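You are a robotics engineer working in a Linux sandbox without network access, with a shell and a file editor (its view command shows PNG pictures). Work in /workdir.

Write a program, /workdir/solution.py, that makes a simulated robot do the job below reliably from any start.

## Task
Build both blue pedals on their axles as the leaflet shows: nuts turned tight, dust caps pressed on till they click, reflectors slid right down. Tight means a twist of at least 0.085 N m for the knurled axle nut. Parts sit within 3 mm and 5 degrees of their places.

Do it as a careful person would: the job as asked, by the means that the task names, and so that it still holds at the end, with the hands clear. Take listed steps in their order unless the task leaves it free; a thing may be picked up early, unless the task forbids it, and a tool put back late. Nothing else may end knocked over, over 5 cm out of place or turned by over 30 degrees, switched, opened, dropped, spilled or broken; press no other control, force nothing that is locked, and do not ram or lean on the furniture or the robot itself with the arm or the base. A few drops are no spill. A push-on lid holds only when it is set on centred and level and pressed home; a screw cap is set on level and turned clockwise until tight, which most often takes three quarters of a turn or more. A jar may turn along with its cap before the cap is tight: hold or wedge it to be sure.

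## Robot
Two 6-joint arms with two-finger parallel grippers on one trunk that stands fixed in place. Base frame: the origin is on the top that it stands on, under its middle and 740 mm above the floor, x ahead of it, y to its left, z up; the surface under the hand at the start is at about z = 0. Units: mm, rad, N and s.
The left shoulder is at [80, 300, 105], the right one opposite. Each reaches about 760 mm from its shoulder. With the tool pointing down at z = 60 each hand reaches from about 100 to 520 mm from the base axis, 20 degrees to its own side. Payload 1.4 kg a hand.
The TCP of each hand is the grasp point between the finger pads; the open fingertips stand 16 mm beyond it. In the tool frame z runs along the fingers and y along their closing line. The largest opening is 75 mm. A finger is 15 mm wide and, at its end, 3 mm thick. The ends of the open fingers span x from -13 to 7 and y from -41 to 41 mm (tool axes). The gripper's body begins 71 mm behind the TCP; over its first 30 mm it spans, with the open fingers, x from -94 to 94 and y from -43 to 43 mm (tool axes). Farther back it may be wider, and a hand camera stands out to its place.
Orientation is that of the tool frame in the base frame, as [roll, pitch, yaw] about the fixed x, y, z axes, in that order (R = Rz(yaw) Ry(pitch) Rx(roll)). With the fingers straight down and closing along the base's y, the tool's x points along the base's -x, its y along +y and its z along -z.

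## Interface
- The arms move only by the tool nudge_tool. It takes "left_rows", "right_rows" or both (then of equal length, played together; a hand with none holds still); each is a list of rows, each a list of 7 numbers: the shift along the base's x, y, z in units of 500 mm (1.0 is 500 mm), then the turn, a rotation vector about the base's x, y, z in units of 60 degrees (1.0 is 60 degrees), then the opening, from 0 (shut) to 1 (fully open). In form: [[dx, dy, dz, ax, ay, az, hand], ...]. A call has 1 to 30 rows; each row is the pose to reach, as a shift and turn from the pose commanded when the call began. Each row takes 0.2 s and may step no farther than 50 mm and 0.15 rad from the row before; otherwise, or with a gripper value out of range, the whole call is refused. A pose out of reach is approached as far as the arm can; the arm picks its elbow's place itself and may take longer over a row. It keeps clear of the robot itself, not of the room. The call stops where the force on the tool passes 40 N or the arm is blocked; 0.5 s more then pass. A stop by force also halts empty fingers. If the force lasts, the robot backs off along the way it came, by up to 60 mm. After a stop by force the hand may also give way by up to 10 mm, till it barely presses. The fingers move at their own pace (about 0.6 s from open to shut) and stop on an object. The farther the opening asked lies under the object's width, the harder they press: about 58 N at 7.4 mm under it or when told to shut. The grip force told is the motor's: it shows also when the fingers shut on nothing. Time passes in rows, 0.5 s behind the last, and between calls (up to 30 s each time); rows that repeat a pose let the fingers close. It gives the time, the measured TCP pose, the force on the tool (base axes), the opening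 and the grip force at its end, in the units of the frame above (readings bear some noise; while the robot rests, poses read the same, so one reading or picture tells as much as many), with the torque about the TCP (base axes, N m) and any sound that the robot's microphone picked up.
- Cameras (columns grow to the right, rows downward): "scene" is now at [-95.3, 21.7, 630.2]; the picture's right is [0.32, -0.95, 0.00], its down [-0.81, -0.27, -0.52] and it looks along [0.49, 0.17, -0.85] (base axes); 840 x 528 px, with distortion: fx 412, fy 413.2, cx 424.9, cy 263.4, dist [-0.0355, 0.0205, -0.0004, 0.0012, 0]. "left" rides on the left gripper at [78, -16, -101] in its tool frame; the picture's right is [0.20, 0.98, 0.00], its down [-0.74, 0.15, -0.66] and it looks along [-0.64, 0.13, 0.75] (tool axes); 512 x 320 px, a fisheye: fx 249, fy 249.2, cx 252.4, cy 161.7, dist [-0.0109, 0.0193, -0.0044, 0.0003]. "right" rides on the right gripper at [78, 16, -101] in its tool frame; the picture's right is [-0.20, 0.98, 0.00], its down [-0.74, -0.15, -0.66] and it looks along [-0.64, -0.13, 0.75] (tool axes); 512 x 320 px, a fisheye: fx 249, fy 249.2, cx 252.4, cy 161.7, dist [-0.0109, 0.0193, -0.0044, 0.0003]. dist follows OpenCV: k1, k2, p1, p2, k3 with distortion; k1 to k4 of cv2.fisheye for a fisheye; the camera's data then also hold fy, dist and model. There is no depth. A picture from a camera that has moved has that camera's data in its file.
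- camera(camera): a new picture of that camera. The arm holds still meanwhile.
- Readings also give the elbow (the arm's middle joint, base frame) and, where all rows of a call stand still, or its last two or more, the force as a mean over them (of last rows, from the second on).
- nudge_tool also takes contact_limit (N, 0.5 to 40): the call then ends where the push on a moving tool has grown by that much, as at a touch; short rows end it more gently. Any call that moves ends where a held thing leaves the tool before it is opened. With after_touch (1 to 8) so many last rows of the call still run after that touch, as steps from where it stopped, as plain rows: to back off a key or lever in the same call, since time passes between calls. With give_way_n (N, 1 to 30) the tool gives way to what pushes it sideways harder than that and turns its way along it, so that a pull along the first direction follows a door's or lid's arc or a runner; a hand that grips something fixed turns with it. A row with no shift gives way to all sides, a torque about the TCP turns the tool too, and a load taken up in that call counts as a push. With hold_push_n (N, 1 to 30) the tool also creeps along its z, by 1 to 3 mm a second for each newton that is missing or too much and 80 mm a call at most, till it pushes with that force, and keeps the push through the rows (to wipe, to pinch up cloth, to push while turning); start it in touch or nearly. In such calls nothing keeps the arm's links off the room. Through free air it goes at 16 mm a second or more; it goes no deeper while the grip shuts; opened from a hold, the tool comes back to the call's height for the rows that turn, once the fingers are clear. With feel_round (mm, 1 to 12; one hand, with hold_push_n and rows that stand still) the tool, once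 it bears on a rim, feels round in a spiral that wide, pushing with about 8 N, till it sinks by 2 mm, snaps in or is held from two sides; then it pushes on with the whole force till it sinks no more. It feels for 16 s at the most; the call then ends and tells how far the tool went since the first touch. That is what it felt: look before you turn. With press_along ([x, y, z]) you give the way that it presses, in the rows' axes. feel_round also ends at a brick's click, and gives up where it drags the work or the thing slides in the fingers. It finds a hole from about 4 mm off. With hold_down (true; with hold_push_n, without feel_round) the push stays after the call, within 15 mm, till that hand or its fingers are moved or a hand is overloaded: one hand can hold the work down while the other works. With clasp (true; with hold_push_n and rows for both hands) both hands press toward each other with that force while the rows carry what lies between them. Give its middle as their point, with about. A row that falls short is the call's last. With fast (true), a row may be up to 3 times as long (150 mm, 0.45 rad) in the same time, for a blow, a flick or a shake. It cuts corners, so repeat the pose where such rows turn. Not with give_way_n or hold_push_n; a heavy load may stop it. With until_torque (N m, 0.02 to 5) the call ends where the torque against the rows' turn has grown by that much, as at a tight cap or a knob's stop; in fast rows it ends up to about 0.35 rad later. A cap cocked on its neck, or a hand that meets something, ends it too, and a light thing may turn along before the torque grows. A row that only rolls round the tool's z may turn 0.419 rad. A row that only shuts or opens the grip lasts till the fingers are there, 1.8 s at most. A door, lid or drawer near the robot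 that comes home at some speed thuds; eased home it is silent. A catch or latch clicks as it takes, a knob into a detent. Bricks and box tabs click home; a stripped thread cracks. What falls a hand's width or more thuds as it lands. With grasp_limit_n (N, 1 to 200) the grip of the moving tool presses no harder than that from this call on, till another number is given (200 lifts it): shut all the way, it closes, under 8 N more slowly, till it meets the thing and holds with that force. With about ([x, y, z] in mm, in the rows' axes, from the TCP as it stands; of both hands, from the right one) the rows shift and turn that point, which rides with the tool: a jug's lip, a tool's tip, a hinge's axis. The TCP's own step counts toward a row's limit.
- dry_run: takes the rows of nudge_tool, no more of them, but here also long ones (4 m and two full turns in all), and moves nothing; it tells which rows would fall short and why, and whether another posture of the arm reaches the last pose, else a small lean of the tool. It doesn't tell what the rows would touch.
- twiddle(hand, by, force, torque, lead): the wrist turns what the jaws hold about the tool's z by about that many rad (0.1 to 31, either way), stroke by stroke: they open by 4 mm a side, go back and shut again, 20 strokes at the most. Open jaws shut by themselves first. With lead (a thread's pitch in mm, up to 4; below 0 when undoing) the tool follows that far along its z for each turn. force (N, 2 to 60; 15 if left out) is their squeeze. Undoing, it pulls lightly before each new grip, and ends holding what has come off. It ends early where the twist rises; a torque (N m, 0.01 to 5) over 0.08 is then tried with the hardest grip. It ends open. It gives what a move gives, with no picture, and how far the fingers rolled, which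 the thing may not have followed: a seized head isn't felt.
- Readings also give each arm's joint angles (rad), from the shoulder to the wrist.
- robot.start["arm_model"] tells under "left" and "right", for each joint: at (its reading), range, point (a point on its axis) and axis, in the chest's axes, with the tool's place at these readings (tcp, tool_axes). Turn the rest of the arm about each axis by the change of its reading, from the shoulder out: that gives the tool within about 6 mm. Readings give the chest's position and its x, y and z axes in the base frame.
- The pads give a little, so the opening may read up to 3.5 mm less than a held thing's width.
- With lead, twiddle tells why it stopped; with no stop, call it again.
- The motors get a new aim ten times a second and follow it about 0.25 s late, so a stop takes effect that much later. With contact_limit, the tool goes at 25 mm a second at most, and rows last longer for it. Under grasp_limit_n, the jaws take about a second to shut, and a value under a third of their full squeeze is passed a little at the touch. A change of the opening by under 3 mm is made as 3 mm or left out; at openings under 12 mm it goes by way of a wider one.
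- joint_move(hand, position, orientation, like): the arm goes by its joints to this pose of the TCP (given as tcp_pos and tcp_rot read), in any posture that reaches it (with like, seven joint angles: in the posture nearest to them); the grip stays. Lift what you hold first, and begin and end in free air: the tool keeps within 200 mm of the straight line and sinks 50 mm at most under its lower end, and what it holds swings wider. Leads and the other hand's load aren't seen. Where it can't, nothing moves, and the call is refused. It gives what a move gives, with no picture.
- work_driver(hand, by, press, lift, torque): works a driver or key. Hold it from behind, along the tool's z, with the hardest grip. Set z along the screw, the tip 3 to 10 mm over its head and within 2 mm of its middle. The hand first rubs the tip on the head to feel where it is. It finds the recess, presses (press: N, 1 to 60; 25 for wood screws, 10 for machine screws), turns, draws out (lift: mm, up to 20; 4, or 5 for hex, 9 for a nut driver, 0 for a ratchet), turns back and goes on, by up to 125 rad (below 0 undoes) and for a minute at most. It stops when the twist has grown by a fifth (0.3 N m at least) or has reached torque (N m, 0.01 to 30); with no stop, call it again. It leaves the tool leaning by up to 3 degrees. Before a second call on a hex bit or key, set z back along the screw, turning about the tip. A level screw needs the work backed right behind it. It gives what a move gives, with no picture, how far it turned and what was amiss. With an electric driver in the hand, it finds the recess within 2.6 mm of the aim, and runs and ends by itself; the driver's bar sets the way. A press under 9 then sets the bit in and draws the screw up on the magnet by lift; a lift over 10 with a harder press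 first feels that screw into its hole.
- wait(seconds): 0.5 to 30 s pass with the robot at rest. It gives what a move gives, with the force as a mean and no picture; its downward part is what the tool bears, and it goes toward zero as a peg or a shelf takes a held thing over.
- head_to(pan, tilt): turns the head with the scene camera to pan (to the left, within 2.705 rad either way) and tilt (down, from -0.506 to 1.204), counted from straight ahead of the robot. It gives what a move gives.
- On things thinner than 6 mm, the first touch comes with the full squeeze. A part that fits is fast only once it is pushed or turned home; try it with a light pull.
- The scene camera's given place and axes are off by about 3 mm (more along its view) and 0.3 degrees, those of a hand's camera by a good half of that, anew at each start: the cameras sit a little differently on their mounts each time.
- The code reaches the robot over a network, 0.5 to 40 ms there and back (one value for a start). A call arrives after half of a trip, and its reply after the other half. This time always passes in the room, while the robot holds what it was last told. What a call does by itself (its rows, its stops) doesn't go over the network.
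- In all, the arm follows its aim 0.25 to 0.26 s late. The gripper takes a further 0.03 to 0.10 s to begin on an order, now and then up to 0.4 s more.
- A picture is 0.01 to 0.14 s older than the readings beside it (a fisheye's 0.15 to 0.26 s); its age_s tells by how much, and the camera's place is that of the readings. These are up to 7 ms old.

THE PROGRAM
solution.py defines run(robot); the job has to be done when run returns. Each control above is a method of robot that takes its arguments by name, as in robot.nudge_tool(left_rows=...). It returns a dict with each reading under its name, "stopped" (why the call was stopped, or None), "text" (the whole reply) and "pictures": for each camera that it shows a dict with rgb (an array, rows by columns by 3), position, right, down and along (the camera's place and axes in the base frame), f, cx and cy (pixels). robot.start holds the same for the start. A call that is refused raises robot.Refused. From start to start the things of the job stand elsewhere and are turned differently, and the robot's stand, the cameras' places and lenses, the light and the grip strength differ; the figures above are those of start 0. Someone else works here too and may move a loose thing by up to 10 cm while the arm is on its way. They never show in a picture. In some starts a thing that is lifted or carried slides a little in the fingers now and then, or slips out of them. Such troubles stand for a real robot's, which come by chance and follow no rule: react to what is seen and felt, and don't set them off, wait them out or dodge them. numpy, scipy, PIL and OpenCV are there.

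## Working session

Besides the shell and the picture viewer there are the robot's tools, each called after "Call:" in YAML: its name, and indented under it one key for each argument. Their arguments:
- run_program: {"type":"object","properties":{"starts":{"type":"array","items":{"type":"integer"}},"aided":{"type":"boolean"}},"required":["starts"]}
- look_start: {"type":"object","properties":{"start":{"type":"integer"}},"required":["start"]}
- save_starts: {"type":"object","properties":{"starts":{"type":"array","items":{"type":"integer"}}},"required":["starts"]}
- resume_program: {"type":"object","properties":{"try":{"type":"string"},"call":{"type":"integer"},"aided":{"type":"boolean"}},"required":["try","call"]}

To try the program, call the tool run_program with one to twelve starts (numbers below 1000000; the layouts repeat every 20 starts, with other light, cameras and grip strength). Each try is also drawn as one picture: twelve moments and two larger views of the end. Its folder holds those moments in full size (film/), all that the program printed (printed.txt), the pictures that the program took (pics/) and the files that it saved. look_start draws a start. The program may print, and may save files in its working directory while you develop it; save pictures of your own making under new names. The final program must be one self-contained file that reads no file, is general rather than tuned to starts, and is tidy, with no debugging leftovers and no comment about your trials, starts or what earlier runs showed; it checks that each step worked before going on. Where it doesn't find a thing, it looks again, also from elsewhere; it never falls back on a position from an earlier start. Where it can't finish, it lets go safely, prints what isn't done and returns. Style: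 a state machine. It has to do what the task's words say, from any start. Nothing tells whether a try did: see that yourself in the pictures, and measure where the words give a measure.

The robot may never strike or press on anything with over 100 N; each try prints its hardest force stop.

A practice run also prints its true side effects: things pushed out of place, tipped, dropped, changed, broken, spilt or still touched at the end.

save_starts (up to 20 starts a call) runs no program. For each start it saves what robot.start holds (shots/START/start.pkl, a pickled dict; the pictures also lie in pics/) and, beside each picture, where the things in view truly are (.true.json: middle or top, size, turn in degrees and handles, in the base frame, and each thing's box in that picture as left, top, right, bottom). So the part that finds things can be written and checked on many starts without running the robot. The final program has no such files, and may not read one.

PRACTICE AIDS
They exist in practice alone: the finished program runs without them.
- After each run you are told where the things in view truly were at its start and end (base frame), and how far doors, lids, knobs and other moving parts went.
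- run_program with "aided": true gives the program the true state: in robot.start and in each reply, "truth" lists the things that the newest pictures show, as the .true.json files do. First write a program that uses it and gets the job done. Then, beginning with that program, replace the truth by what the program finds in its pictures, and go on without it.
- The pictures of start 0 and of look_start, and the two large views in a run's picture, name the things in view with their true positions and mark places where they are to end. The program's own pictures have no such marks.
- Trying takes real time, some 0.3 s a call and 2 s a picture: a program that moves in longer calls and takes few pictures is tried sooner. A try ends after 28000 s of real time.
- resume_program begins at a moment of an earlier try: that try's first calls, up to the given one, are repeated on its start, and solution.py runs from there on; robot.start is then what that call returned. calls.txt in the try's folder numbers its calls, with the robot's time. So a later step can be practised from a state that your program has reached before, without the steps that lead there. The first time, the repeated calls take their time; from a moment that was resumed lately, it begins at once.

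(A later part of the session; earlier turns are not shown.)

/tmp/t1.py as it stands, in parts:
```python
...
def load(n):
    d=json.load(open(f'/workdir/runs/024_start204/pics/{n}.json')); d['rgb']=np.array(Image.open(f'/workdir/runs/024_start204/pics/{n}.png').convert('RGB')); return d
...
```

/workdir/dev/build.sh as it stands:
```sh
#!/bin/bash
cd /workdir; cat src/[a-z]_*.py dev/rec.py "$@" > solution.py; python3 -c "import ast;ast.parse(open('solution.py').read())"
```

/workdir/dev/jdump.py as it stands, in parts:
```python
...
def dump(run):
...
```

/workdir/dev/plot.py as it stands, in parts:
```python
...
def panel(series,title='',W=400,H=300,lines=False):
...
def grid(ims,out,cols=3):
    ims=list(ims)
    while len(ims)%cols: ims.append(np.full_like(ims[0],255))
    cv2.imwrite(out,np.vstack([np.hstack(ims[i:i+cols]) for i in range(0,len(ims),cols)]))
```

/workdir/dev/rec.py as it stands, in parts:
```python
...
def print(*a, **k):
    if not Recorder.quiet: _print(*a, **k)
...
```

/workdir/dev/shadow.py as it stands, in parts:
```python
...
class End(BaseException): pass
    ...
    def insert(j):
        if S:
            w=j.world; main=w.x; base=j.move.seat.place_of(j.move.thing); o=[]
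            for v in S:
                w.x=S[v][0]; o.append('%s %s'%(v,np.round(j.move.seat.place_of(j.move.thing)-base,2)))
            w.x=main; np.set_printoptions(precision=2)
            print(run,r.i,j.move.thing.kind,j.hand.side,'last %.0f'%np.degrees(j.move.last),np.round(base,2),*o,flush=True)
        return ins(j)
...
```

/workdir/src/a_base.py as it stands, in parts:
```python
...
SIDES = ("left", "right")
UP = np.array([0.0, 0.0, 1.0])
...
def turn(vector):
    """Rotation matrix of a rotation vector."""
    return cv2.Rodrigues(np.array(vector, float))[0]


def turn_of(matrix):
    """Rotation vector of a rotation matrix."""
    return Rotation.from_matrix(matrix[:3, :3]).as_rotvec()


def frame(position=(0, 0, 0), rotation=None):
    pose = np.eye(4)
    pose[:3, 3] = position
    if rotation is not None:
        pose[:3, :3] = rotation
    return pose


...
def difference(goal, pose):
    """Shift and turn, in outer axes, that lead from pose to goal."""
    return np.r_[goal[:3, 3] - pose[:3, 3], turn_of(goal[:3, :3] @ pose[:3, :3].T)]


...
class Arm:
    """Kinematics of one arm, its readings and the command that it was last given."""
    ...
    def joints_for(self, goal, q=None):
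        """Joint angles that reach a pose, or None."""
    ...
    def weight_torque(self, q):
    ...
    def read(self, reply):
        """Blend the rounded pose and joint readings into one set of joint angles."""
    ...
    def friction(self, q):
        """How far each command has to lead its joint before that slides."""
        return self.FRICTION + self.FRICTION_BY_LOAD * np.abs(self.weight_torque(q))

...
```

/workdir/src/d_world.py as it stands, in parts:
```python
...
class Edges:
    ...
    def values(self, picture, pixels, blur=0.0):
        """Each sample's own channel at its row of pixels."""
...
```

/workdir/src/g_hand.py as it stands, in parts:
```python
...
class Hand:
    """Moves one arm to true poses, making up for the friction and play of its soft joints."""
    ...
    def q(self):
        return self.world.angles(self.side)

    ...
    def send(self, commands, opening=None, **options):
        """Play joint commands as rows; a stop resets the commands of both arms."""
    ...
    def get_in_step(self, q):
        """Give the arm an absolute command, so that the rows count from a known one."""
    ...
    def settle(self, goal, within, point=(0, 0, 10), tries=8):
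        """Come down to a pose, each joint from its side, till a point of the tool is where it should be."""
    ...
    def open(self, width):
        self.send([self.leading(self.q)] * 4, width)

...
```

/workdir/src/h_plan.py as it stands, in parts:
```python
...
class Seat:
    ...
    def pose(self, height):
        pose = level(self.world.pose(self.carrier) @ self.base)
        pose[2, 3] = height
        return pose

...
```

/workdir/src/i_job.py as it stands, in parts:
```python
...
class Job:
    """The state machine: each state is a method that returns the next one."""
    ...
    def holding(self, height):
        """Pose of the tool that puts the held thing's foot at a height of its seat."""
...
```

```bash
cd /workdir && cat > dev/cmds.py <<'E'
"""cmds.py RUN...: joint commands and readings of each move, from the log alone"""
exec(open('/workdir/dev/lib.py').read())
for run in sys.argv[1:]:
    run=os.path.basename(run); L=pickle.load(open(f'/workdir/runs/{run}/log.pkl','rb')); A={s:Arm(L[0][2],s) for s in SIDES}; out=[]
    states={}
    for l in open(f'/workdir/runs/{run}/notes.txt'):
        p=l.split()
        if len(p)>2 and p[1]=='==': states[int(p[0][1:])]=p[2]+(':'+p[3] if len(p)>3 else '')
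    state=kind=''
    for i,(n,k,r) in enumerate(L):
        if i-1 in states:
            state=states[i-1]
            if ':' in state: state,kind=state.split(':')
        for h,a in A.items():
            c0=a.command.copy(); cm=[]
            if n=='joint_move' and k['hand']==h: a.command=a.joints_for(frame(k['position'],Rotation.from_euler('xyz',k['orientation']).as_matrix()),np.delete(k['like'],2))
            elif n=='nudge_tool' and h+'_rows' in k:
                T=a.pose(a.command)
                for m in np.array(k[h+'_rows']):
                    a.command=a.joints_for(frame(T[:3,3]+m[:3]*500,turn(m[3:6]*np.pi/3)@T[:3,:3]),a.command); cm.append(a.command)
            else: continue
            q0=a.q.copy(); a.read(r)
            bad=bool(r['stopped'] or 'out of reach' in r['text'])
            out.append(dict(i=i,side=h,c0=c0,q0=q0,cmd=np.array(cm),q=a.q.copy(),load=a.weight_torque(a.q),state=state,kind=kind,F=r[h+'_force'],bad=bad,time=r['time'],tcp=r[h+'_tcp_pos']))
            if bad:
                for b in A.values(): b.command=b.q
    pickle.dump(out,open(f'/workdir/snaps/{run}.c','wb'))
E
export OMP_NUM_THREADS=1 OPENBLAS_NUM_THREADS=1
time ((timeout 560 python3 dev/cmds.py runs/026_* runs/032_start22* &) ; timeout 560 python3 dev/cmds.py runs/030_* runs/032_start23*); sleep 20; ls snaps/*.c | wc -l
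```

```text
29
real	0m53.622s
user	0m52.102s
sys	0m0.866s
```

```bash
cd /workdir && cat > /tmp/c.py <<'E'
import pickle,sys,glob,numpy as np
sys.path.insert(0,'/workdir/dev'); from plot import *
def slides(D,side,j,least=0.07):
    R=[]
    for s in D:
        if s['side']!=side or len(s['cmd'])<5 or s['bad'] or s['state'] in('insert','press_home','tamp','recover'): continue
        c=np.r_[s['c0'][j],s['cmd'][:,j]]
        if abs(c[-1]-c[-3])>1e-4: continue
        d=np.diff(c); nz=np.nonzero(np.abs(d)>1e-4)[0]
        if not len(nz): continue
        sg=np.sign(d[nz[-1]]); k=nz[-1]
        while k>0 and d[k-1]*sg>=-1e-4: k-=1
        if abs(c[-1]-c[k])>least and s['state']!='tighten': R.append((sg,(c[-1]-s['q'][j])*1e3,s['load'][j],s['q'][j],s['i'],abs(d[nz[-1]])))
    return np.array(R)
if __name__=='__main__':
    ims=[]; j=int(sys.argv[1]); col=int(sys.argv[2])
    for f in sorted(glob.glob('/workdir/snaps/032*.c'))+sorted(glob.glob('/workdir/snaps/030*.c'))[:5]:
        D=pickle.load(open(f,'rb'))
        for side in('left','right'):
            R=slides(D,side,j); ims.append(panel([(R[R[:,0]==s,col],R[R[:,0]==s,1]) for s in(-1,1)]+[([R[:,col].mean()]*2,[-60,40])],f[-14:-2]+side,W=330,H=230))
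    grid(ims,'/workdir/v/a.png',5)
E
python3 /tmp/c.py 2 2
```

```text
(no output)
```

View /workdir/v/a.png

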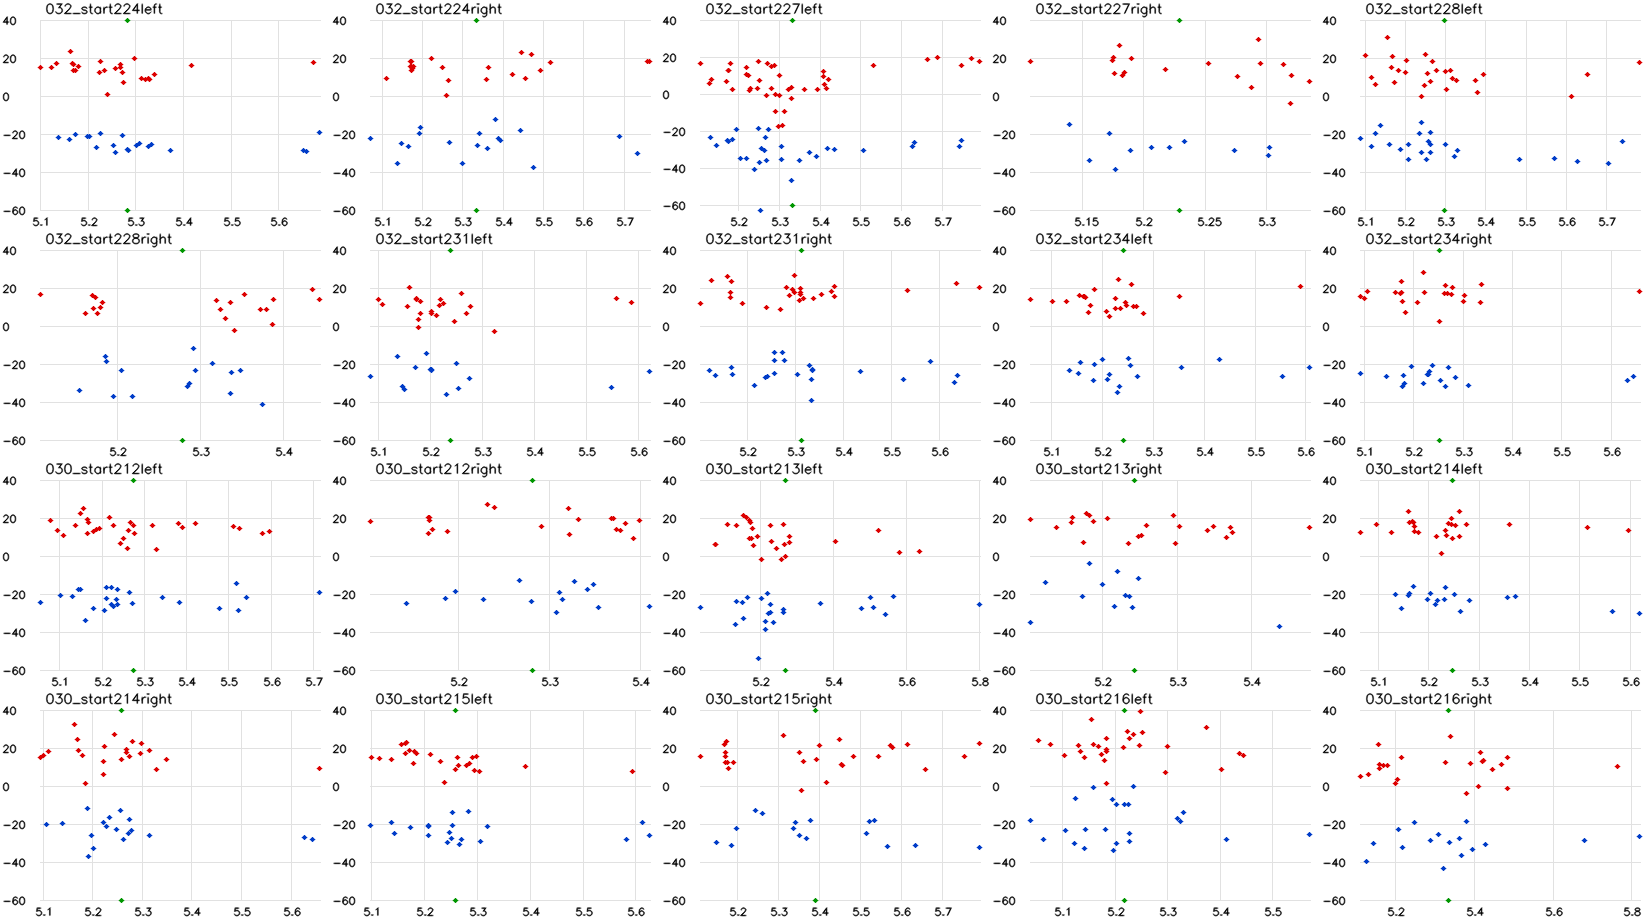

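```bash
cd /workdir && python3 /tmp/c.py 2 3 && mv v/a.png v/b.png && python3 /tmp/c.py 2 4
```

```text
(no output)
```

View /workdir/v/a.png

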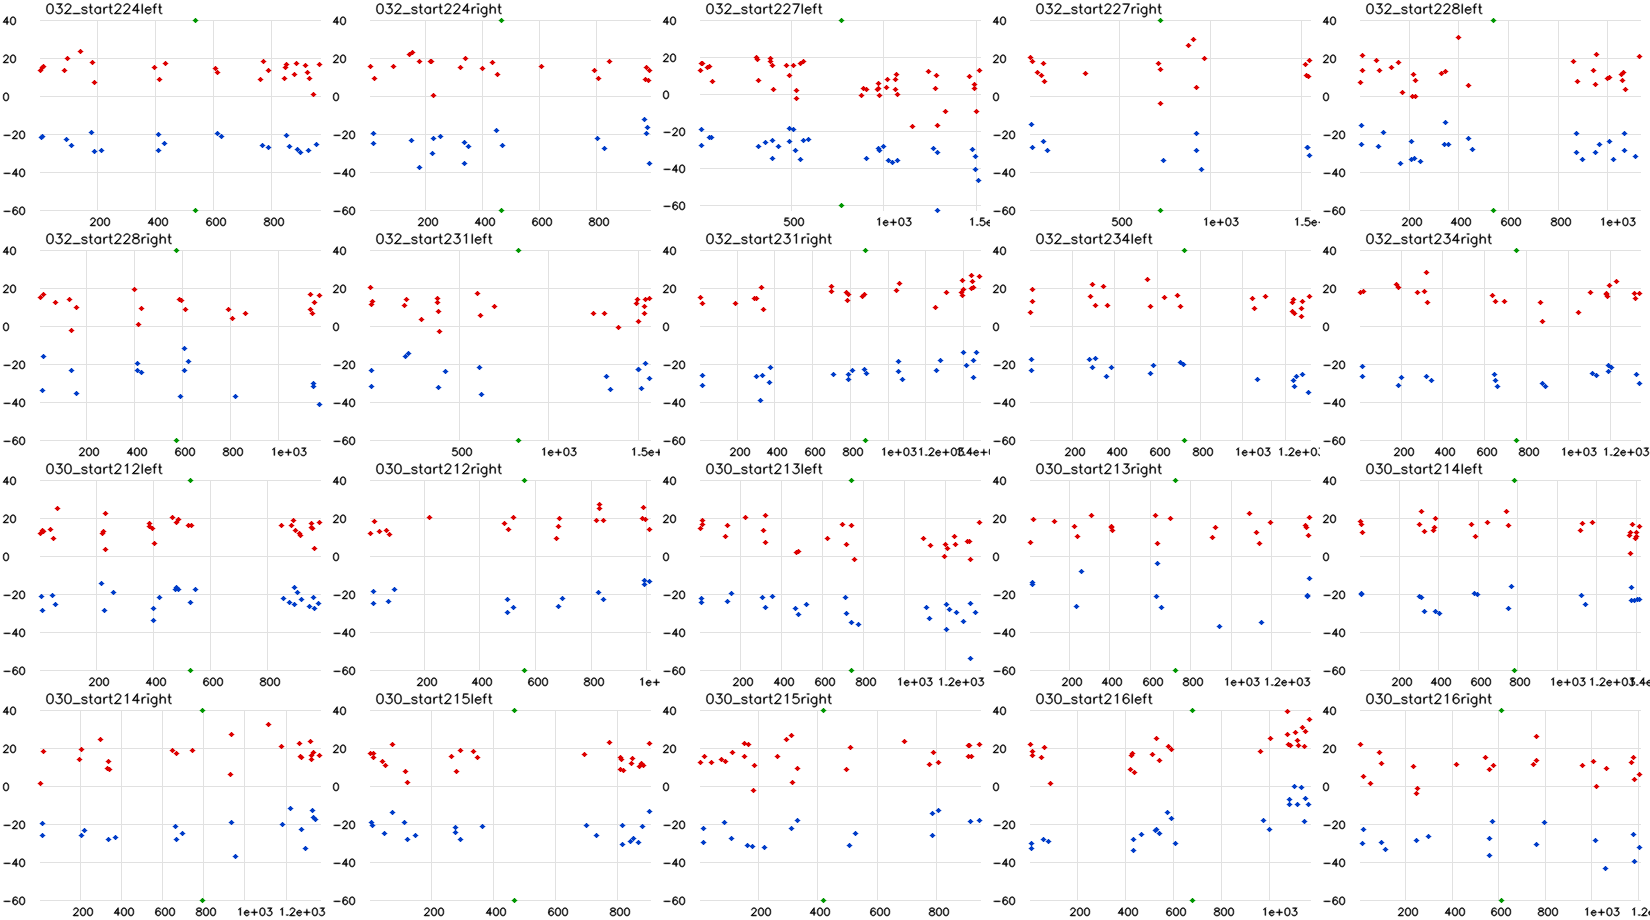

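View /workdir/v/b.png

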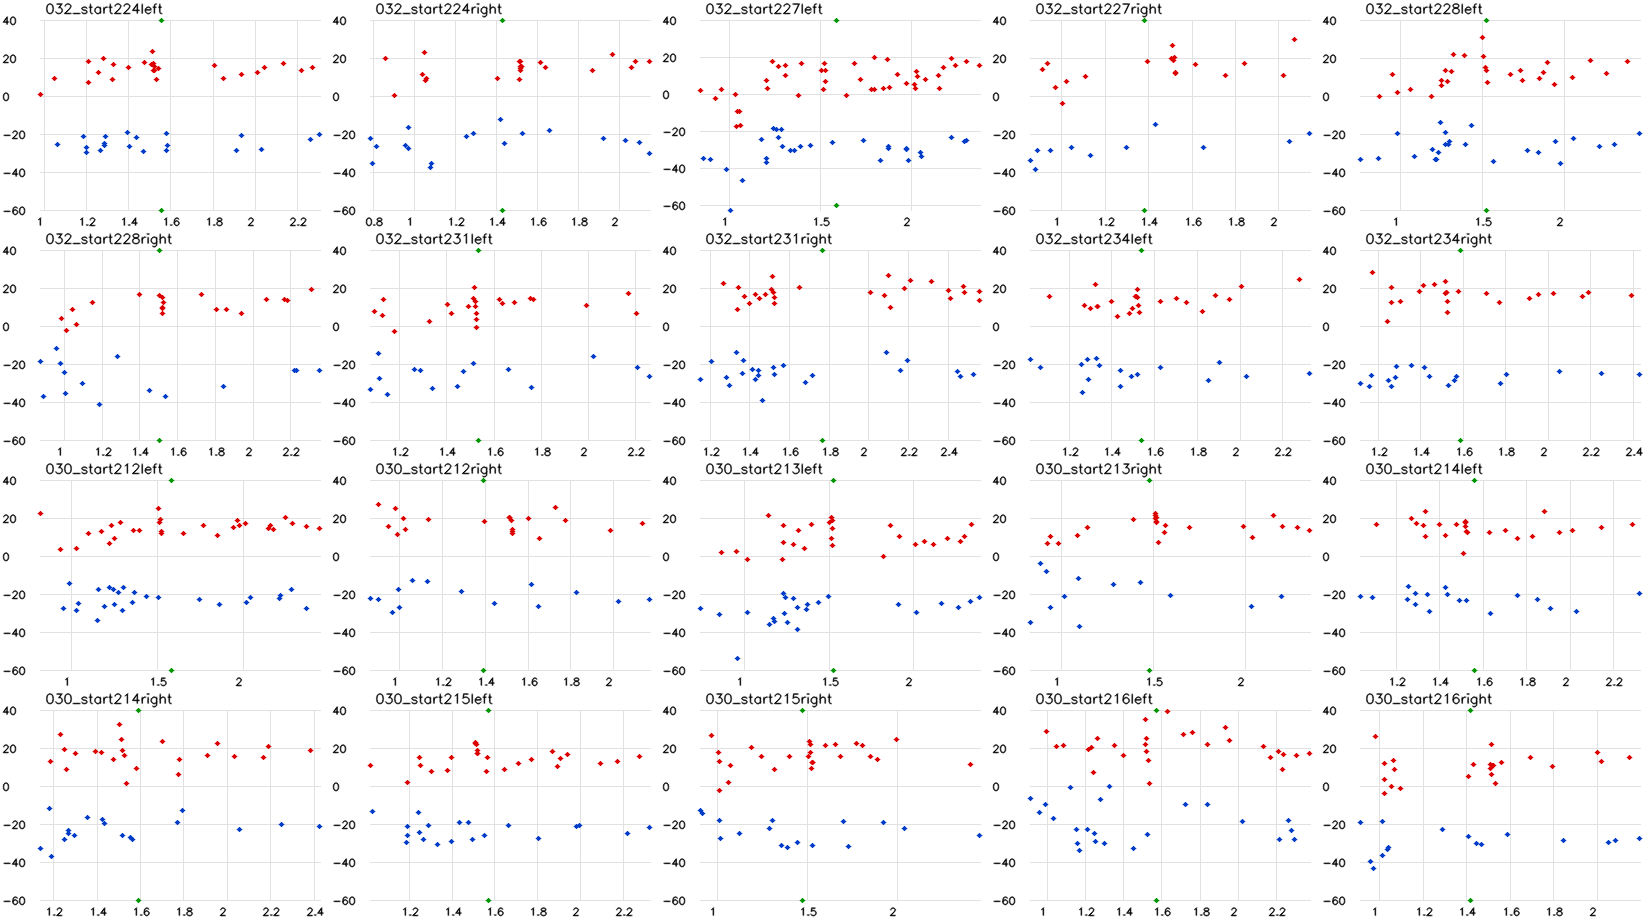

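```bash
cd /workdir && cat > /tmp/d.py <<'E'
exec(open('/workdir/dev/lib.py').read())
from plot import panel,grid
ims=[]
for run,h in (('032_start227','left'),('030_start216','left'),('030_start213','left'),('032_start231','right')):
    L=pickle.load(open(f'/workdir/runs/{run}/log.pkl','rb')); a=Arm(L[0][2],h)
    D={s['i']:s for s in pickle.load(open(f'/workdir/snaps/{run}.c','rb')) if s['side']==h}
    R=[]; acc=np.zeros(6); A=[]
    for i,(n,k,r) in enumerate(L):
        if n=='joint_move' and k['hand']==h: acc=np.zeros(6); print(run,'sync',i)
        if i not in D or n!='nudge_tool': continue
        m=np.array(k[h+'_rows'][-1][:6]); acc=acc+(m.round(3)-m)*np.r_[[500]*3,[1047]*3]; A.append(np.r_[i,acc])
        s=D[i]
        if s['state'] in('approach','align') and len(s['cmd'])==9 or s['state']=='tighten' and len(s['cmd'])>8:
            place=s['q0'].copy(); fr=a.friction(s['q'])
            for c in s['cmd']: place=np.clip(place,c+a.SAG-fr,c+a.SAG+fr)
            R.append(np.r_[i,difference(a.pose(s['q']),a.pose(place))*[1,1,1,1e3,1e3,1e3]])
    R=np.array(R); A=np.array(A)
    for c in range(1,6): ims.append(panel([(R[:,0],R[:,c]),(A[:,0],A[:,c])],run[4:]+' '+' xyzabc'[c],W=340,H=230))
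grid(ims,'/workdir/v/a.png',5)
E
python3 /tmp/d.py
```

```text
032_start227 sync 1
030_start216 sync 1
030_start213 sync 1
030_start213 sync 416
032_start231 sync 3
032_start231 sync 712
```

View /workdir/v/a.png

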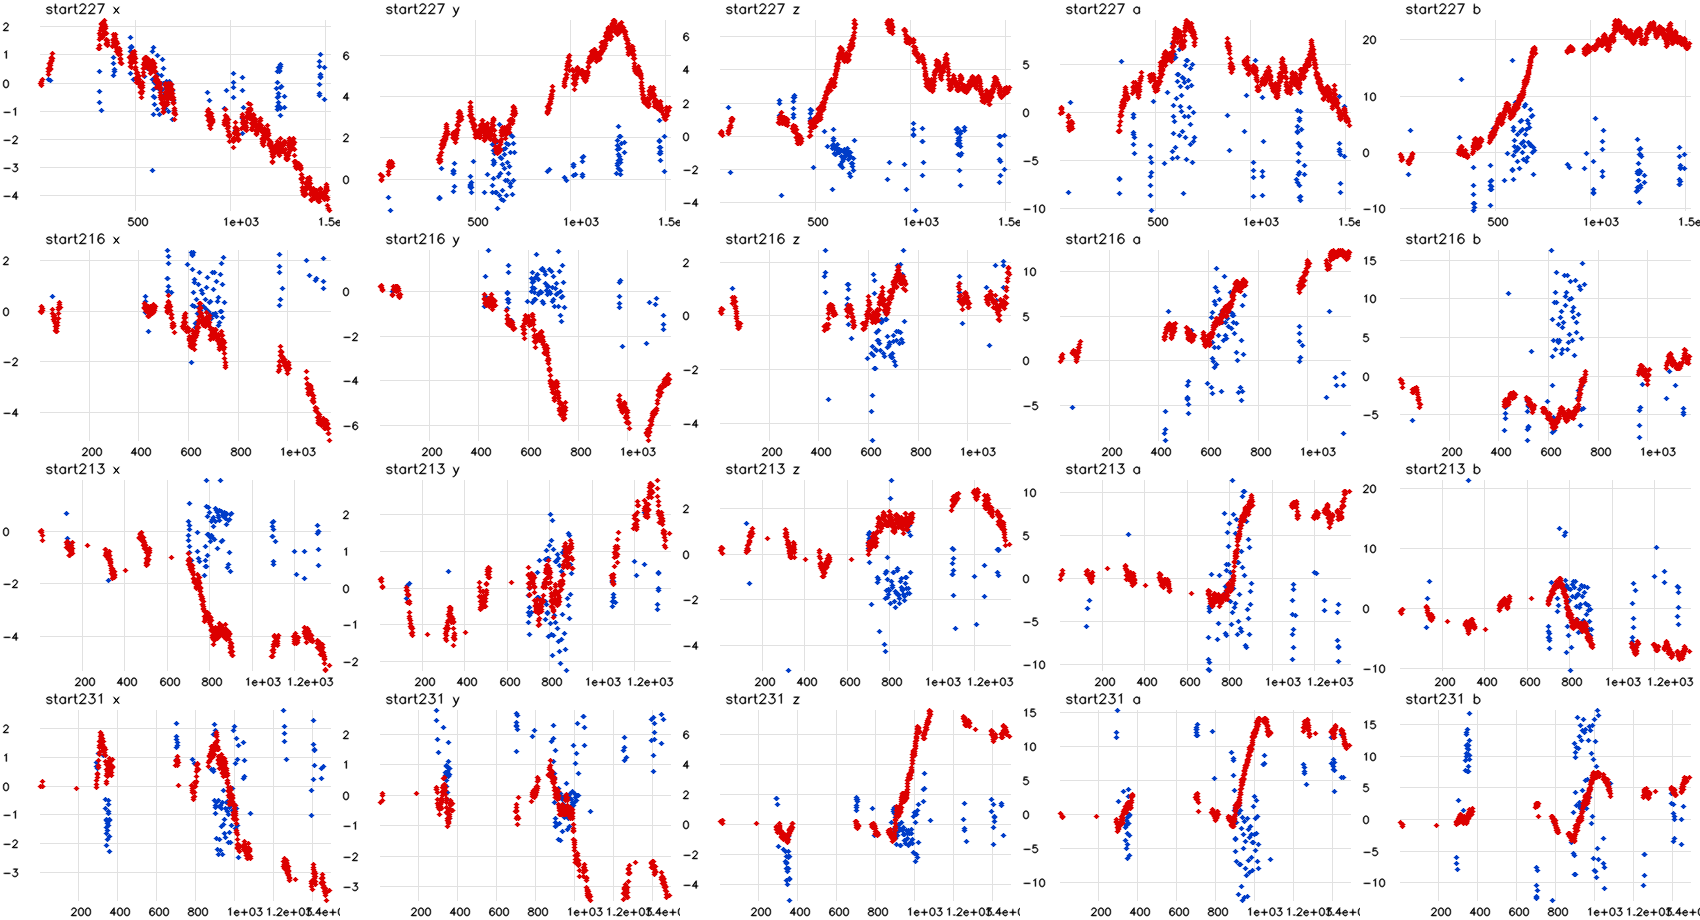

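```bash
cd /workdir && cat > /tmp/e.py <<'E'
exec(open('/workdir/dev/lib.py').read())
from plot import panel,grid
start=pickle.load(open('/workdir/shots/0/start.pkl','rb')); A={s:Arm(start,s) for s in SIDES}
def settles(run,h):
    a=A[h]; R=[]
    for s in pickle.load(open(f'/workdir/snaps/{run}.c','rb')):
        c=s['cmd']
        if s['side']==h and len(c)>=9 and np.allclose(c[-4]-c[-7],0.012*Hand.DOWNWARD,atol=0.0015):
            nominal=c[-1]+a.SAG-Hand.DOWNWARD*a.friction(s['q']); d=difference(a.pose(s['q']),a.pose(nominal))
            hd=np.arctan2(*(a.pose(s['q'])[:3,3]-a.foot)[1::-1]); Rz=turn(UP*hd)
            R.append(np.r_[s['i'],d[:3]@Rz,d[3:]@Rz*1e3,(s['q']-nominal)*1e3,s['q'][2],d[:3]])
    return np.array(R)
if __name__=='__main__':
    ims=[]
    for run,h in (('032_start227','left'),('030_start216','left'),('030_start213','left'),('032_start231','right')):
        R=settles(run,h)
        for c,n in ((1,'radial'),(2,'tang'),(3,'z'),(5,'pitch'),(9,'elbow')): ims.append(panel([(R[:,0],R[:,c])],run[4:]+' '+n,W=340,H=230))
    grid(ims,'/workdir/v/a.png',5)
E
python3 /tmp/e.py
```

```text
(no output)
```

View /workdir/v/a.png

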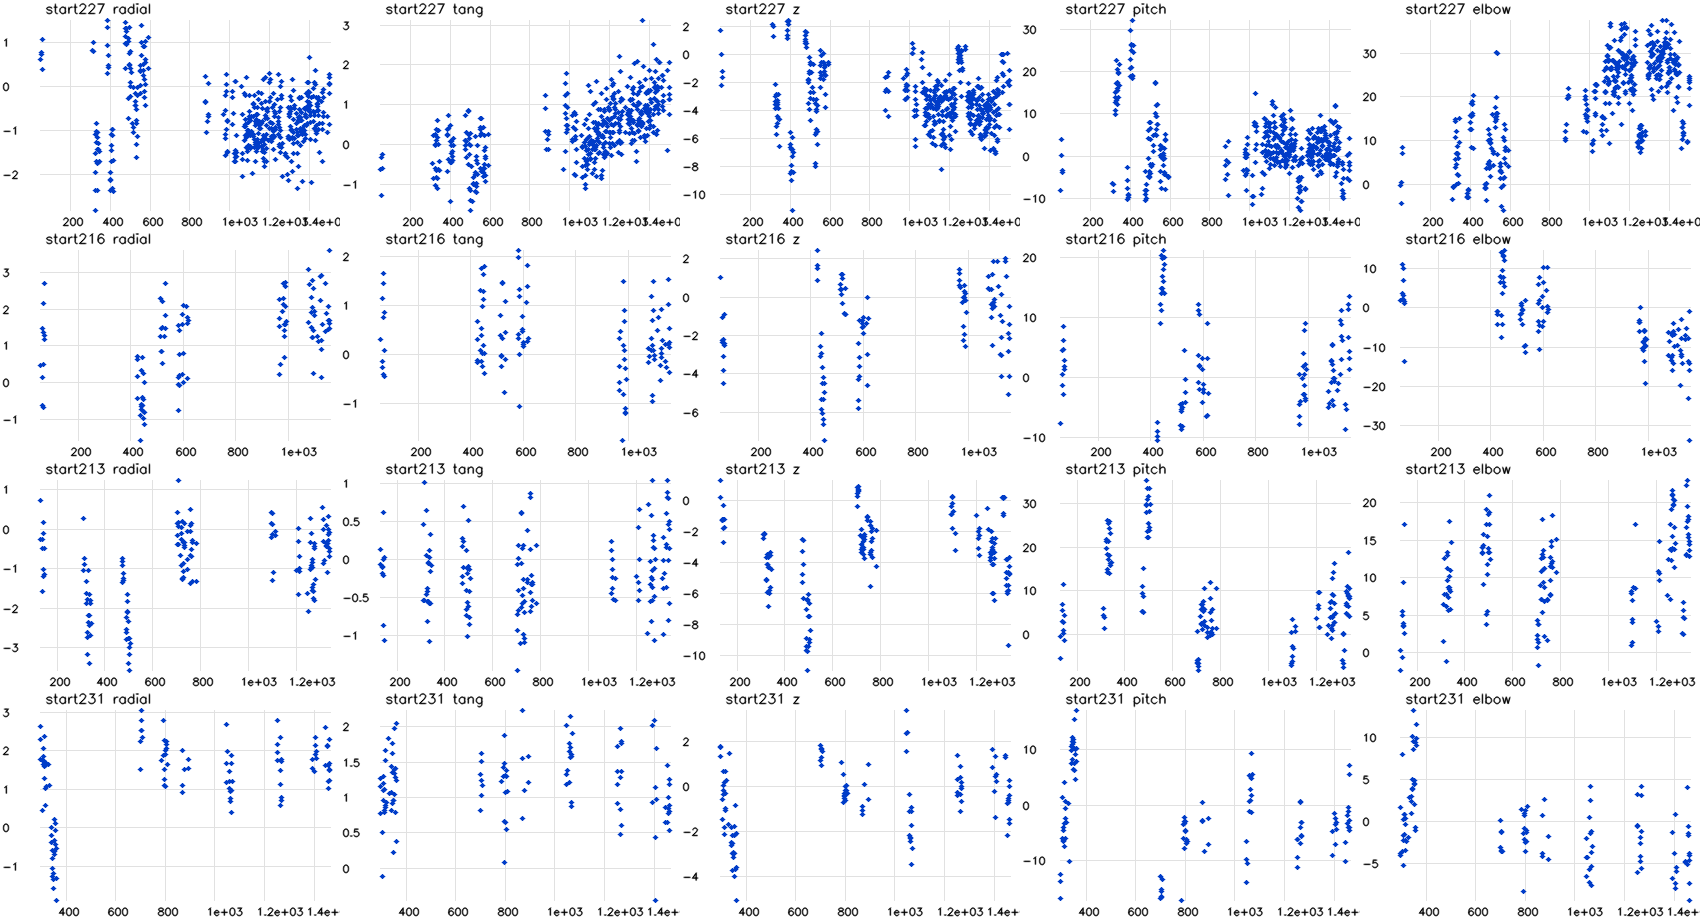

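```bash
cd /workdir && cat > /tmp/f.py <<'E'
exec(open('/tmp/e.py').read().split("if __name__")[0])
for run,h in (('032_start227','left'),('030_start216','left')):
    L=pickle.load(open(f'/workdir/runs/{run}/log.pkl','rb')); acc=np.zeros(6)
    for i,(n,k,r) in enumerate(L):
        if n=='nudge_tool' and h+'_rows' in k:
            m=np.array(k[h+'_rows'][-1][:6]); acc=acc+(m.round(4)-m)*np.r_[[500]*3,[1047]*3]
        if i%200==0: print(run,i,acc)
    print(L[1075][2]['text'][:900] if '227' in run else '')
E
python3 /tmp/f.py; sed -n 1,22p dev/rec.py; cat dev/z3.py | head -20
```

```text
032_start227 0 [0. 0. 0. 0. 0. 0.]
032_start227 200 [-0.11 -0.08  0.05 -0.12 -0.07 -0.09]
032_start227 400 [-0.13 -0.17  0.23 -0.03  0.15 -0.09]
032_start227 600 [-0.15 -0.35  0.11 -0.34  0.04 -0.12]
032_start227 800 [-0.08 -0.63  0.15 -0.64 -0.32 -0.46]
032_start227 1000 [-0.18 -0.71  0.17 -0.7  -0.17 -0.38]
032_start227 1200 [-0.3  -0.73  0.06 -0.77  0.12 -0.38]
032_start227 1400 [-0.27 -0.72  0.03 -1.18 -0.56 -0.95]
time: 1787.7
left_tcp_pos: [383.8, 23.6, 153.9]
left_tcp_rot: [-3.131, 0.333, -3.14]
left_force: [0.8, 0.1, 2.0]
left_mean force: [0.48, 0.4, 2.04]
left_ft_torque: [0.04, 0.1, -0.04]
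left_width: 6.1
left_gripper_force: 51.8
left_joint angles: [0.723, 0.522, 0.0, 1.035, 1.323, 1.78, 0.695]
left_elbow: [174.3, 200.2, 333.9]
right_tcp_pos: [317.2, -398.5, 219.9]
right_tcp_rot: [-3.135, 0.342, 2.78]
right_force: [3.4, -1.0, 3.5]
right_mean force: [3.15, -1.57, 2.78]
right_ft_torque: [0.05, -0.04, 0.06]
right_width: 40.7
right_gripper_force: 0.1
right_joint angles: [-0.361, -0.07, 0.0, 1.504, 1.363, 1.576, -0.002]
right_elbow: [61.0, -301.3, 368.1]
left joints allow a turn about the tool's z of: [2.793, -1.222]
chest position: [-0.1, 0.0, 105.0]
chest axes: [[1.0, 0.0, 0.0], [0.0, 1.0, 0.0], [0.0, 0.0, 1.0]]
head pan, tilt: [0.0, 0.998]
030_start216 0 [0. 0. 0. 0. 0. 0.]
030_start216 200 [-0.17 -0.11 -0.08 -0.1  -0.24 -0.14]
030_start216 400 [-0.17 -0.11 -0.08 -0.1  -0.24 -0.14]
030_start216 600 [-0.28  0.26 -0.2  -0.03 -0.29 -0.26]
030_start216 800 [-0.51  0.07 -0.6   0.23 -1.3  -0.72]
030_start216 1000 [-0.47  0.2  -0.55  0.19 -1.15 -0.92]
030_start216 1200 [-0.5   0.27 -0.41  0.27 -1.24 -1.01]



import pickle, time
np.set_printoptions(precision=1, suppress=True, linewidth=200)
rad = np.radians; deg = np.degrees
PREFIX = None
_print = print
def print(*a, **k):
    if not Recorder.quiet: _print(*a, **k)
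class Recorder:
    quiet = False; me = None
    def __init__(s, robot):
        s.r = robot; s.Refused = getattr(robot, 'Refused', ValueError); Recorder.me = s
        s.prefix = pickle.load(open('/workdir/runs/%s/log.pkl' % PREFIX[0], 'rb'))[:PREFIX[1] + 1] if PREFIX and type(robot).__name__ != 'Replay' else []
        s.start = s.prefix[0][2] if s.prefix else robot.start; s.log = [('start', {}, s.start)]; Recorder.quiet = bool(s.prefix); s.notes = []
    def __getattr__(s, name):
        def f(**k):
            if len(s.log) < len(s.prefix):
                assert s.prefix[len(s.log)][0] == name, ('prefix diverges', len(s.log)); rep = s.prefix[len(s.log)][2]
            else: rep = getattr(s.r, name)(**k)
            s.log.append((name, k, rep)); Recorder.quiet = len(s.log) < len(s.prefix)
            if rep.get('heard') or rep.get('stopped'): note('   !!', rep.get('heard'), rep.get('stopped'))

import os
def until(job, state, name):
    while state.__name__ != name: state = state()
    return state
def knock(job, thing, rng):
    w = job.world; room = Room(w, [thing]); P = level(w.pose(thing)); best = (np.inf,)
    for sign in (-1, 1):
        area = carry(P, lattice((-43, 43, 20), (14 * sign, 95 * sign, 20), (1.5, 1.5, 1)))
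        busy = 1.0 * (room.gaps(area)[0] < 0)
        for hand, lean, hd in product(job.hands, LEANS[:3], rad([0, 30, -30])):
            poses = [P @ frame((0, sign * y, z)) @ grip_pose('body', outward(hand, P) + hd, lean) for y, z in ((-30, 40), (-30, 3), (24, 3), (24, 40))]
            c = stance_cost(hand, room, poses, 0) + busy + 2 * rng.random()
            if c < best[0]: best = c, hand, poses
    if len(best) == 1: return
    _, hand, poses = best; job.work_with(hand); hand.travel(hand.joints(poses[0], w.joints_for(hand.side, poses[0])), 0); hand.look()
    for p in poses[1:]: hand.glide(p)
    w.drop(thing); note('KNOCKED', P[:3, 3], best[0])
def main(robot):
    n = int(os.getcwd().split('start')[-1].split('/')[0]) if 'start' in os.getcwd() else int(os.environ['N'])
```

```bash
cd /workdir && cat > dev/z4.py <<'E'


PREFIX = ('032_start227', 1115)
def main(robot):
    job = Job(robot); state = job.unfold
    while len(robot.log) <= 1115:
        try: state = state()
        except Trouble: state = job.recover
    hand = job.hand; a = hand.arm; goal = job.holding(122); learned = hand.extra_lead.copy()
    def probe(tag, n=8):
        R = []
        for _ in range(n):
            hand.extra_lead = np.array([-Arm.BACKLASH, Arm.BACKLASH]); hand.settle(goal, 0, tries=1)
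            nominal = a.command + a.SAG - Hand.DOWNWARD * a.friction(a.q)
            R.append(np.r_[difference(a.pose(a.q), a.pose(nominal))[:3], (a.q - nominal) * 1e3])
        print(tag, np.mean(R, 0), np.std(R, 0))
    probe('before')
    t = robot.log[-1][2]['time']; p = hand.pose
    hand.get_in_step(a.command.copy()); print('sync took', robot.log[-1][2]['time'] - t, difference(hand.pose, p))
    probe('synced')
    probe('again')
    for _ in range(60): hand.send([a.command.copy()])
    probe('after 60 null calls')
    hand.get_in_step(a.command.copy())
    probe('synced')
    other = job.hands[1]
    for _ in range(60): other.send([other.arm.command.copy()])
    probe('after 60 calls of the other hand')
E
dev/build.sh dev/z4.py
```

```text
(no output)
```

Call:
resume_program:
  try: "032_start227"
  call: 1115
  aided: true

```text
start 227: the program ran to its end; ended at 2132 s after 170 calls; force stops 0; side effects: pd reflector is still touched; picture: runs/033_start227/film.png
truly, at the start (base frame, mm): large red bearing middle [260.0, 165.0, 17.0], turned -92.0 degrees; pedal body middle [297.0, 309.0, 39.0], turned 172.0 degrees; small green bearing middle [263.0, 220.0, 17.0], turned -92.0 degrees; pedal reflector middle [258.0, 109.0, 37.0], turned -92.0 degrees; pedal reflector middle [256.0, 73.0, 37.0], turned -92.0 degrees; large red bearing middle [251.0, -55.0, 17.0], turned -92.0 degrees; pedal body middle [126.0, -37.0, 39.0], turned 31.0 degrees; small green bearing middle [248.0, -110.0, 17.0], turned -92.0 degrees; pedal reflector middle [255.0, 37.0, 37.0], turned -92.0 degrees; pedal reflector middle [253.0, 1.0, 37.0], turned -92.0 degrees; knurled axle nut middle [418.0, 235.0, 6.0], turned -111.0 degrees; pedal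 dust cap middle [432.0, 278.0, 11.0], turned 13.0 degrees; knurled axle nut middle [390.0, -173.0, 6.0], turned -178.0 degrees; pedal dust cap middle [346.0, -248.0, 11.0], turned -48.0 degrees; arbor spacer middle [425.0, -300.0, 6.0], turned -90.0 degrees; arbor spacer middle [315.0, -400.0, 77.0], turned -90.0 degrees
truly, at the end (base frame, mm): pedal body middle [385.0, -10.0, 76.0], turned 89.0 degrees; pedal reflector middle [384.0, 94.0, 81.0], turned -92.0 degrees; pedal reflector middle [386.0, 167.0, 81.0], turned -92.0 degrees; pedal body middle [385.0, 130.0, 76.0], turned 88.0 degrees; pedal reflector middle [386.0, 27.0, 152.0], turned -91.0 degrees; pedal reflector middle [253.0, 1.0, 37.0], turned -92.0 degrees; pedal dust cap middle [385.0, 130.0, 126.0], turned -17.0 degrees; pedal dust cap middle [385.0, -10.0, 126.0], turned -19.0 degrees; arbor spacer middle [315.0, -400.0, 77.0], turned -90.0 degrees; steel wire wheel middle [315.0, -400.0, 65.0], turned -90.0 degrees; pedal parts board middle [256.0, 55.0, 12.0], turned -92.0 degrees; pedal leaflet middle [603.0, 36.0, 133.0], turned -90.0 degrees; stripping disc middle [425.0, -380.0, 7.0], turned -90.0 degrees; brass wheel middle [275.0, -280.0, 6.0], turned -90.0 degrees; arbor flange middle [425.0, -460.0, 5.0], turned -90.0 degrees; arbor spacer middle [425.0, -300.0, 6.0], turned -90.0 degrees
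before [ -0.8   0.5  -3.6   0.5  -6.4  24.6 -14.6  -0.   -1.9] [0.8 0.5 1.  1.4 3.7 5.9 2.5 2.8 3.1]
sync took 0.7000000000000455 [ 0.1 -0.8 -3.   0.   0.   0. ]
synced [-0.2 -1.2 -3.1  1.4  6.   3.  -2.6 -2.5  1.4] [0.4 0.4 1.  1.2 2.8 2.  2.4 2.5 0.8]
again [-0.1 -1.2 -3.   1.2  3.1  7.2 -7.1 -3.  -0.5] [0.3 0.3 1.7 1.2 3.9 5.1 4.  2.7 1.6]
after 60 null calls [-0.1 -1.  -3.   0.8  4.8  4.3 -4.1 -3.2 -0.9] [0.6 0.5 1.9 1.5 5.2 4.3 3.2 1.7 2.1]
synced [-0.  -1.1 -2.8  0.8  3.3  6.1 -6.3 -3.3 -1.4] [0.5 0.4 1.9 1.2 2.1 6.5 3.1 1.6 1.5]
after 60 calls of the other hand [-0.3 -0.7 -3.1  0.5  4.2  5.3 -3.5 -3.1 -0.8] [0.6 0.9 1.3 1.2 3.4 8.  3.8 2.  1.5]
real 382 s, cpu 104 s
```

```bash
cd /workdir && cp keep/solution_031.py solution.py && grep -B18 -A12 "XX" runs/032_start224/notes.txt | cut -c1-200; echo; grep -B7 -A8 "XX" runs/032_start231/notes.txt | cut -c1-200; python3 - <<'E'
import pickle
L=pickle.load(open('/workdir/runs/032_start231/log.pkl','rb'))
for i,(n,k,r) in enumerate(L):
    if n=='nudge_tool' and 'out of reach' in r['text']: print(i,[l for l in r['text'].splitlines() if 'reach' in l or 'angles' in l or 'tcp_pos' in l])
E
```

```text
#898    open [0.03, 0.11, 0.07] grip 50.3 5.9
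#900 == check 
#901    seek reflector seen 0.77/0.78 at [382.9  96.1  48.5] moved [-0.1  0.1 -0.5] [-0.1 -0.  -1.1] true-est [ 1.1 -3.1  0.5] z [49.0, 113.0] tilt 0 est 0.1
#917 == approach reflector left cost 2.1 lean 18 -90 -90 from [251.3  60.5   5. ]
#919    seek reflector seen 0.74/0.78 at [251.3  60.5   5. ] moved [ 0. -0.  0.] [-0.  0.  0.] true-est [ 1.7 -3.5 -0. ] z [5.0, 69.0] tilt 0 est 0.0
#922    seek reflector seen 0.71/0.74 at [251.3  60.5   5. ] moved [ 0. -0.  0.] [-0.  0.  0.] true-est [ 1.7 -3.5 -0. ] z [5.0, 69.0] tilt 0 est 0.0
#922 == grasp 
#923    glide to z 52.4 miss [ 0.5 -0.7  0.7] F [-1.0, -0.6, 2.2] w 20.9
#925    take reflector 0.49 at [251.2  59.7   5.1] moved [-0.  -0.8  0.1] w 6.2 50.3 true-est [ 1.8 -3.8 -0.1] z [5.0, 69.0] tilt 0 est 0.1
#927    seek reflector seen 0.63/0.63 at [251.2  60.2  36.4] moved [0. 0. 0.] [0. 0. 0.] true-est [ 1.8 -4.2 -0.4] z [36.0, 100.0] tilt 0 est 0.1
#927 == bring 
#929    seek reflector seen 0.66/0.67 at [385.6  32.  118.1] moved [0. 0. 0.] [0. 0. 0.] true-est [ 1.6 -3.  -0.1] z [118.0, 182.0] tilt 0 est 0.3
#929 == align 
#934    seek reflector seen 0.63/0.65 at [385.3  31.1 104.8] moved [0. 0. 0.] [0. 0. 0.] true-est [ 1.7 -3.   0.2] z [105.0, 169.0] tilt 0 est 0.1
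#939    seek reflector seen 0.64/0.63 at [385.   30.6 104.2] moved [0. 0. 0.] [0. 0. 0.] true-est [ 2.1 -3.6 -0.2] z [104.0, 168.0] tilt 0 est 0.0
#939 == insert 
#940    glide to z 141.9 miss [-1.3  1.1  6.5] F [4.7, -4.8, 4.7] w 6.2
#941    glide to z 135.9 miss [-1.4  1.1 10.6] F [1.9, -1.8, 14.2] w 6.2
#941    XX Trouble('the reflector catches at a height of 99 mm')
#941 == recover 
#945 == bring 
#947    seek reflector seen 0.64/0.68 at [384.1  31.  115.2] moved [0. 0. 0.] [0. 0. 0.] true-est [ 1.8 -3.  -0.2] z [115.0, 179.0] tilt 0 est 0.1
#947 == align 
#951    seek reflector seen 0.64/0.68 at [384.8  30.9 105.5] moved [0. 0. 0.] [0. 0. 0.] true-est [ 2.2 -2.9  0.5] z [106.0, 170.0] tilt 0 est 0.2
#951 == insert 
#952    glide to z 141.9 miss [-0.1  0.1  1.5] F [6.1, -4.0, 2.0] w 6.2
#953    glide to z 121.9 miss [-0.3 -0.8  2. ] F [4.7, -5.1, 2.3] w 6.2
#953 == release 
#953    open [0.07, 0.05, -0.01] grip 49.7 6.2
#955 == check 
#956    seek reflector seen 0.75/0.73 at [384.7  30.6  48.2] moved [-0.1  0.  -0.8] [-0.  -0.1  1.2] true-est [ 0.3 -3.6  0.8] z [49.0, 113.0] tilt 0 est 0.1

#625    open [0.07, 0.09, -0.01] grip 59.1 17.8
#627 == check 
#628    seek green seen 0.73/0.77 at [336.3  31.1 113. ] moved [-0.1 -0.1  0.3] [-0. -0.  0.] true-est [-1.3 -1.1  0.5] z [114.0, 121.0] tilt 0 est 0.0
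#696 == approach green right cost 2.0 lean 12 -90 -60 from [ 170.1 -243.4   13. ]
#699    seek green seen 0.87/0.87 at [ 170.1 -243.4   13. ] moved [0. 0. 0.] [-0. -0.  0.] true-est [-2.1 -0.6  0.5] z [13.0, 20.0] tilt 0 est 0.0
#707    seek green seen 0.90/0.90 at [ 170.1 -243.4   13. ] moved [ 0. -0.  0.] [-0. -0.  0.] true-est [-2.1 -0.6  0.5] z [13.0, 20.0] tilt 0 est 0.0
#707 == grasp 
#708    XX Trouble('the arm fell short')
#708 == recover 
#708    open [0.01, 0.1, 0.05] grip 0.1 32.7
#712 == survey 
#716    seek jig seen 0.73/0.74 at [336.5 -38.9  -0. ] moved [ 0.  0. -0.] [-0.  0. -0.] 
#716    seek rack seen 0.84/0.84 at [170.9 -78.4  -0. ] moved [-0. -0. -0.] [-0. -0.  0.] 
#716    seek cap seen 0.94/0.95 at [ 329.4 -271.1    0. ] moved [-0. -0. -0.] [ 0. -0. -0.] true-est [-2.4 -0.9  0.5] z [0.0, 21.0] tilt 0 est 0.0
#716    seek cap seen 0.83/0.85 at [254.9 165.8   0. ] moved [0. 0. 0.] [ 0.  0. -0.] true-est [-0.9 -0.8  0.5] z [0.0, 21.0] tilt 0 est 0.0
#716    seek nut seen 0.92/0.94 at [236.3  79.1   0. ] moved [ 0. -0. -0.] [ 0. -0.  0.] true-est [-1.3 -1.1  0.5] z [0.0, 11.0] tilt 0 est 0.0
708 ['left_tcp_pos: [309.1, 394.6, 215.3]', 'left_joint angles: [-0.36, -0.073, 0.0, 1.52, 1.389, 1.574, -0.007]', 'right_tcp_pos: [167.8, -240.5, 40.4]', 'right_joint angles: [0.511, -0.653, 0.0, 2.583, 0.995, 1.689, 0.45]', "right hand out of reach, approached as far as the arm can: row 4 (row 4: the arm would meet the robot's body; short by 4.0 mm and 0.0 rad)"]
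```

```bash
cd /workdir && cat > /tmp/g.py <<'E'
exec(open('/tmp/e.py').read().split("if __name__")[0])
for f in sorted(glob.glob('/workdir/snaps/03[02]*.c')):
    D=[s for s in pickle.load(open(f,'rb')) if s['state']=='tighten']; groups=np.split(np.arange(len(D)),np.nonzero(np.diff([s['i'] for s in D])>15)[0]+1); o=[]
    for G in groups:
        R=[]
        for k in G[6:]:
            s=D[k]; a=A[s['side']]
            if len(s['cmd'])<8: continue
            spin=turn_of(a.pose(s['q'])[:3,:3]@a.pose(s['q0'])[:3,:3].T)[2]
            if spin>0.6: R.append(np.r_[spin,difference(a.pose(s['q']),a.pose(s['cmd'][-1]))[:3]])
        R=np.array(R); R=R[np.abs(R[:,0]-np.median(R[:,0]))<0.1][2:,1:]
        o.append('%s n=%d drift %s'%(s['side'][0],len(R),R[-5:].mean(0)-R[:5].mean(0)))
    print(f[-14:-2],*o)
E
python3 /tmp/g.py
```

```text
030_start212 l n=16 drift [-0.31  0.33 -0.3 ] r n=16 drift [-0.26 -0.13  0.11]
030_start213 l n=15 drift [ 0.2  -0.24  0.19] r n=16 drift [-0.58 -0.4   0.66]
030_start214 l n=14 drift [-0.13  0.33 -0.08] r n=15 drift [ 0.72 -0.04  0.7 ]
030_start215 l n=15 drift [ 0.2   0.29 -0.2 ] r n=16 drift [ 0.24 -0.45 -0.11]
030_start216 l n=14 drift [ 0.23 -0.45 -0.64] r n=16 drift [-0.57  0.16  0.31]
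030_start217 l n=15 drift [-0.04  0.02  0.36] r n=15 drift [ 0.16 -0.47 -0.07]
030_start218 l n=14 drift [0.01 0.   0.31] r n=15 drift [ 0.07 -0.89 -0.93]
030_start219 l n=15 drift [ 0.41  0.12 -0.07] r n=15 drift [-0.24  0.1  -0.38]
030_start220 l n=15 drift [ 0.49 -0.47 -0.29] r n=15 drift [ 0.27  0.17 -0.56]
030_start221 l n=16 drift [-0.34 -0.2   0.74] r n=16 drift [ 0.02  0.41 -0.01]
030_start222 l n=16 drift [ 0.08  0.35 -0.42] r n=14 drift [-0.16 -0.08 -0.1 ]
030_start223 r n=15 drift [-0.06 -0.5   0.04] l n=15 drift [0.05 0.44 0.88]
032_start224 r n=14 drift [-0.19 -0.02  0.03] l n=14 drift [-0.11 -0.5  -0.  ]
032_start227 l n=16 drift [-0.29 -0.04 -0.68] r n=15 drift [ 0.89 -0.2  -0.29]
032_start228 l n=15 drift [0.87 0.22 0.58] r n=16 drift [-0.44 -0.04 -0.4 ]
032_start231 r n=14 drift [-0.01  0.5  -0.33] l n=14 drift [-0.06  0.07 -0.08]
032_start234 l n=16 drift [-0.23  0.21 -0.4 ] r n=16 drift [0.07 0.24 0.32]
```

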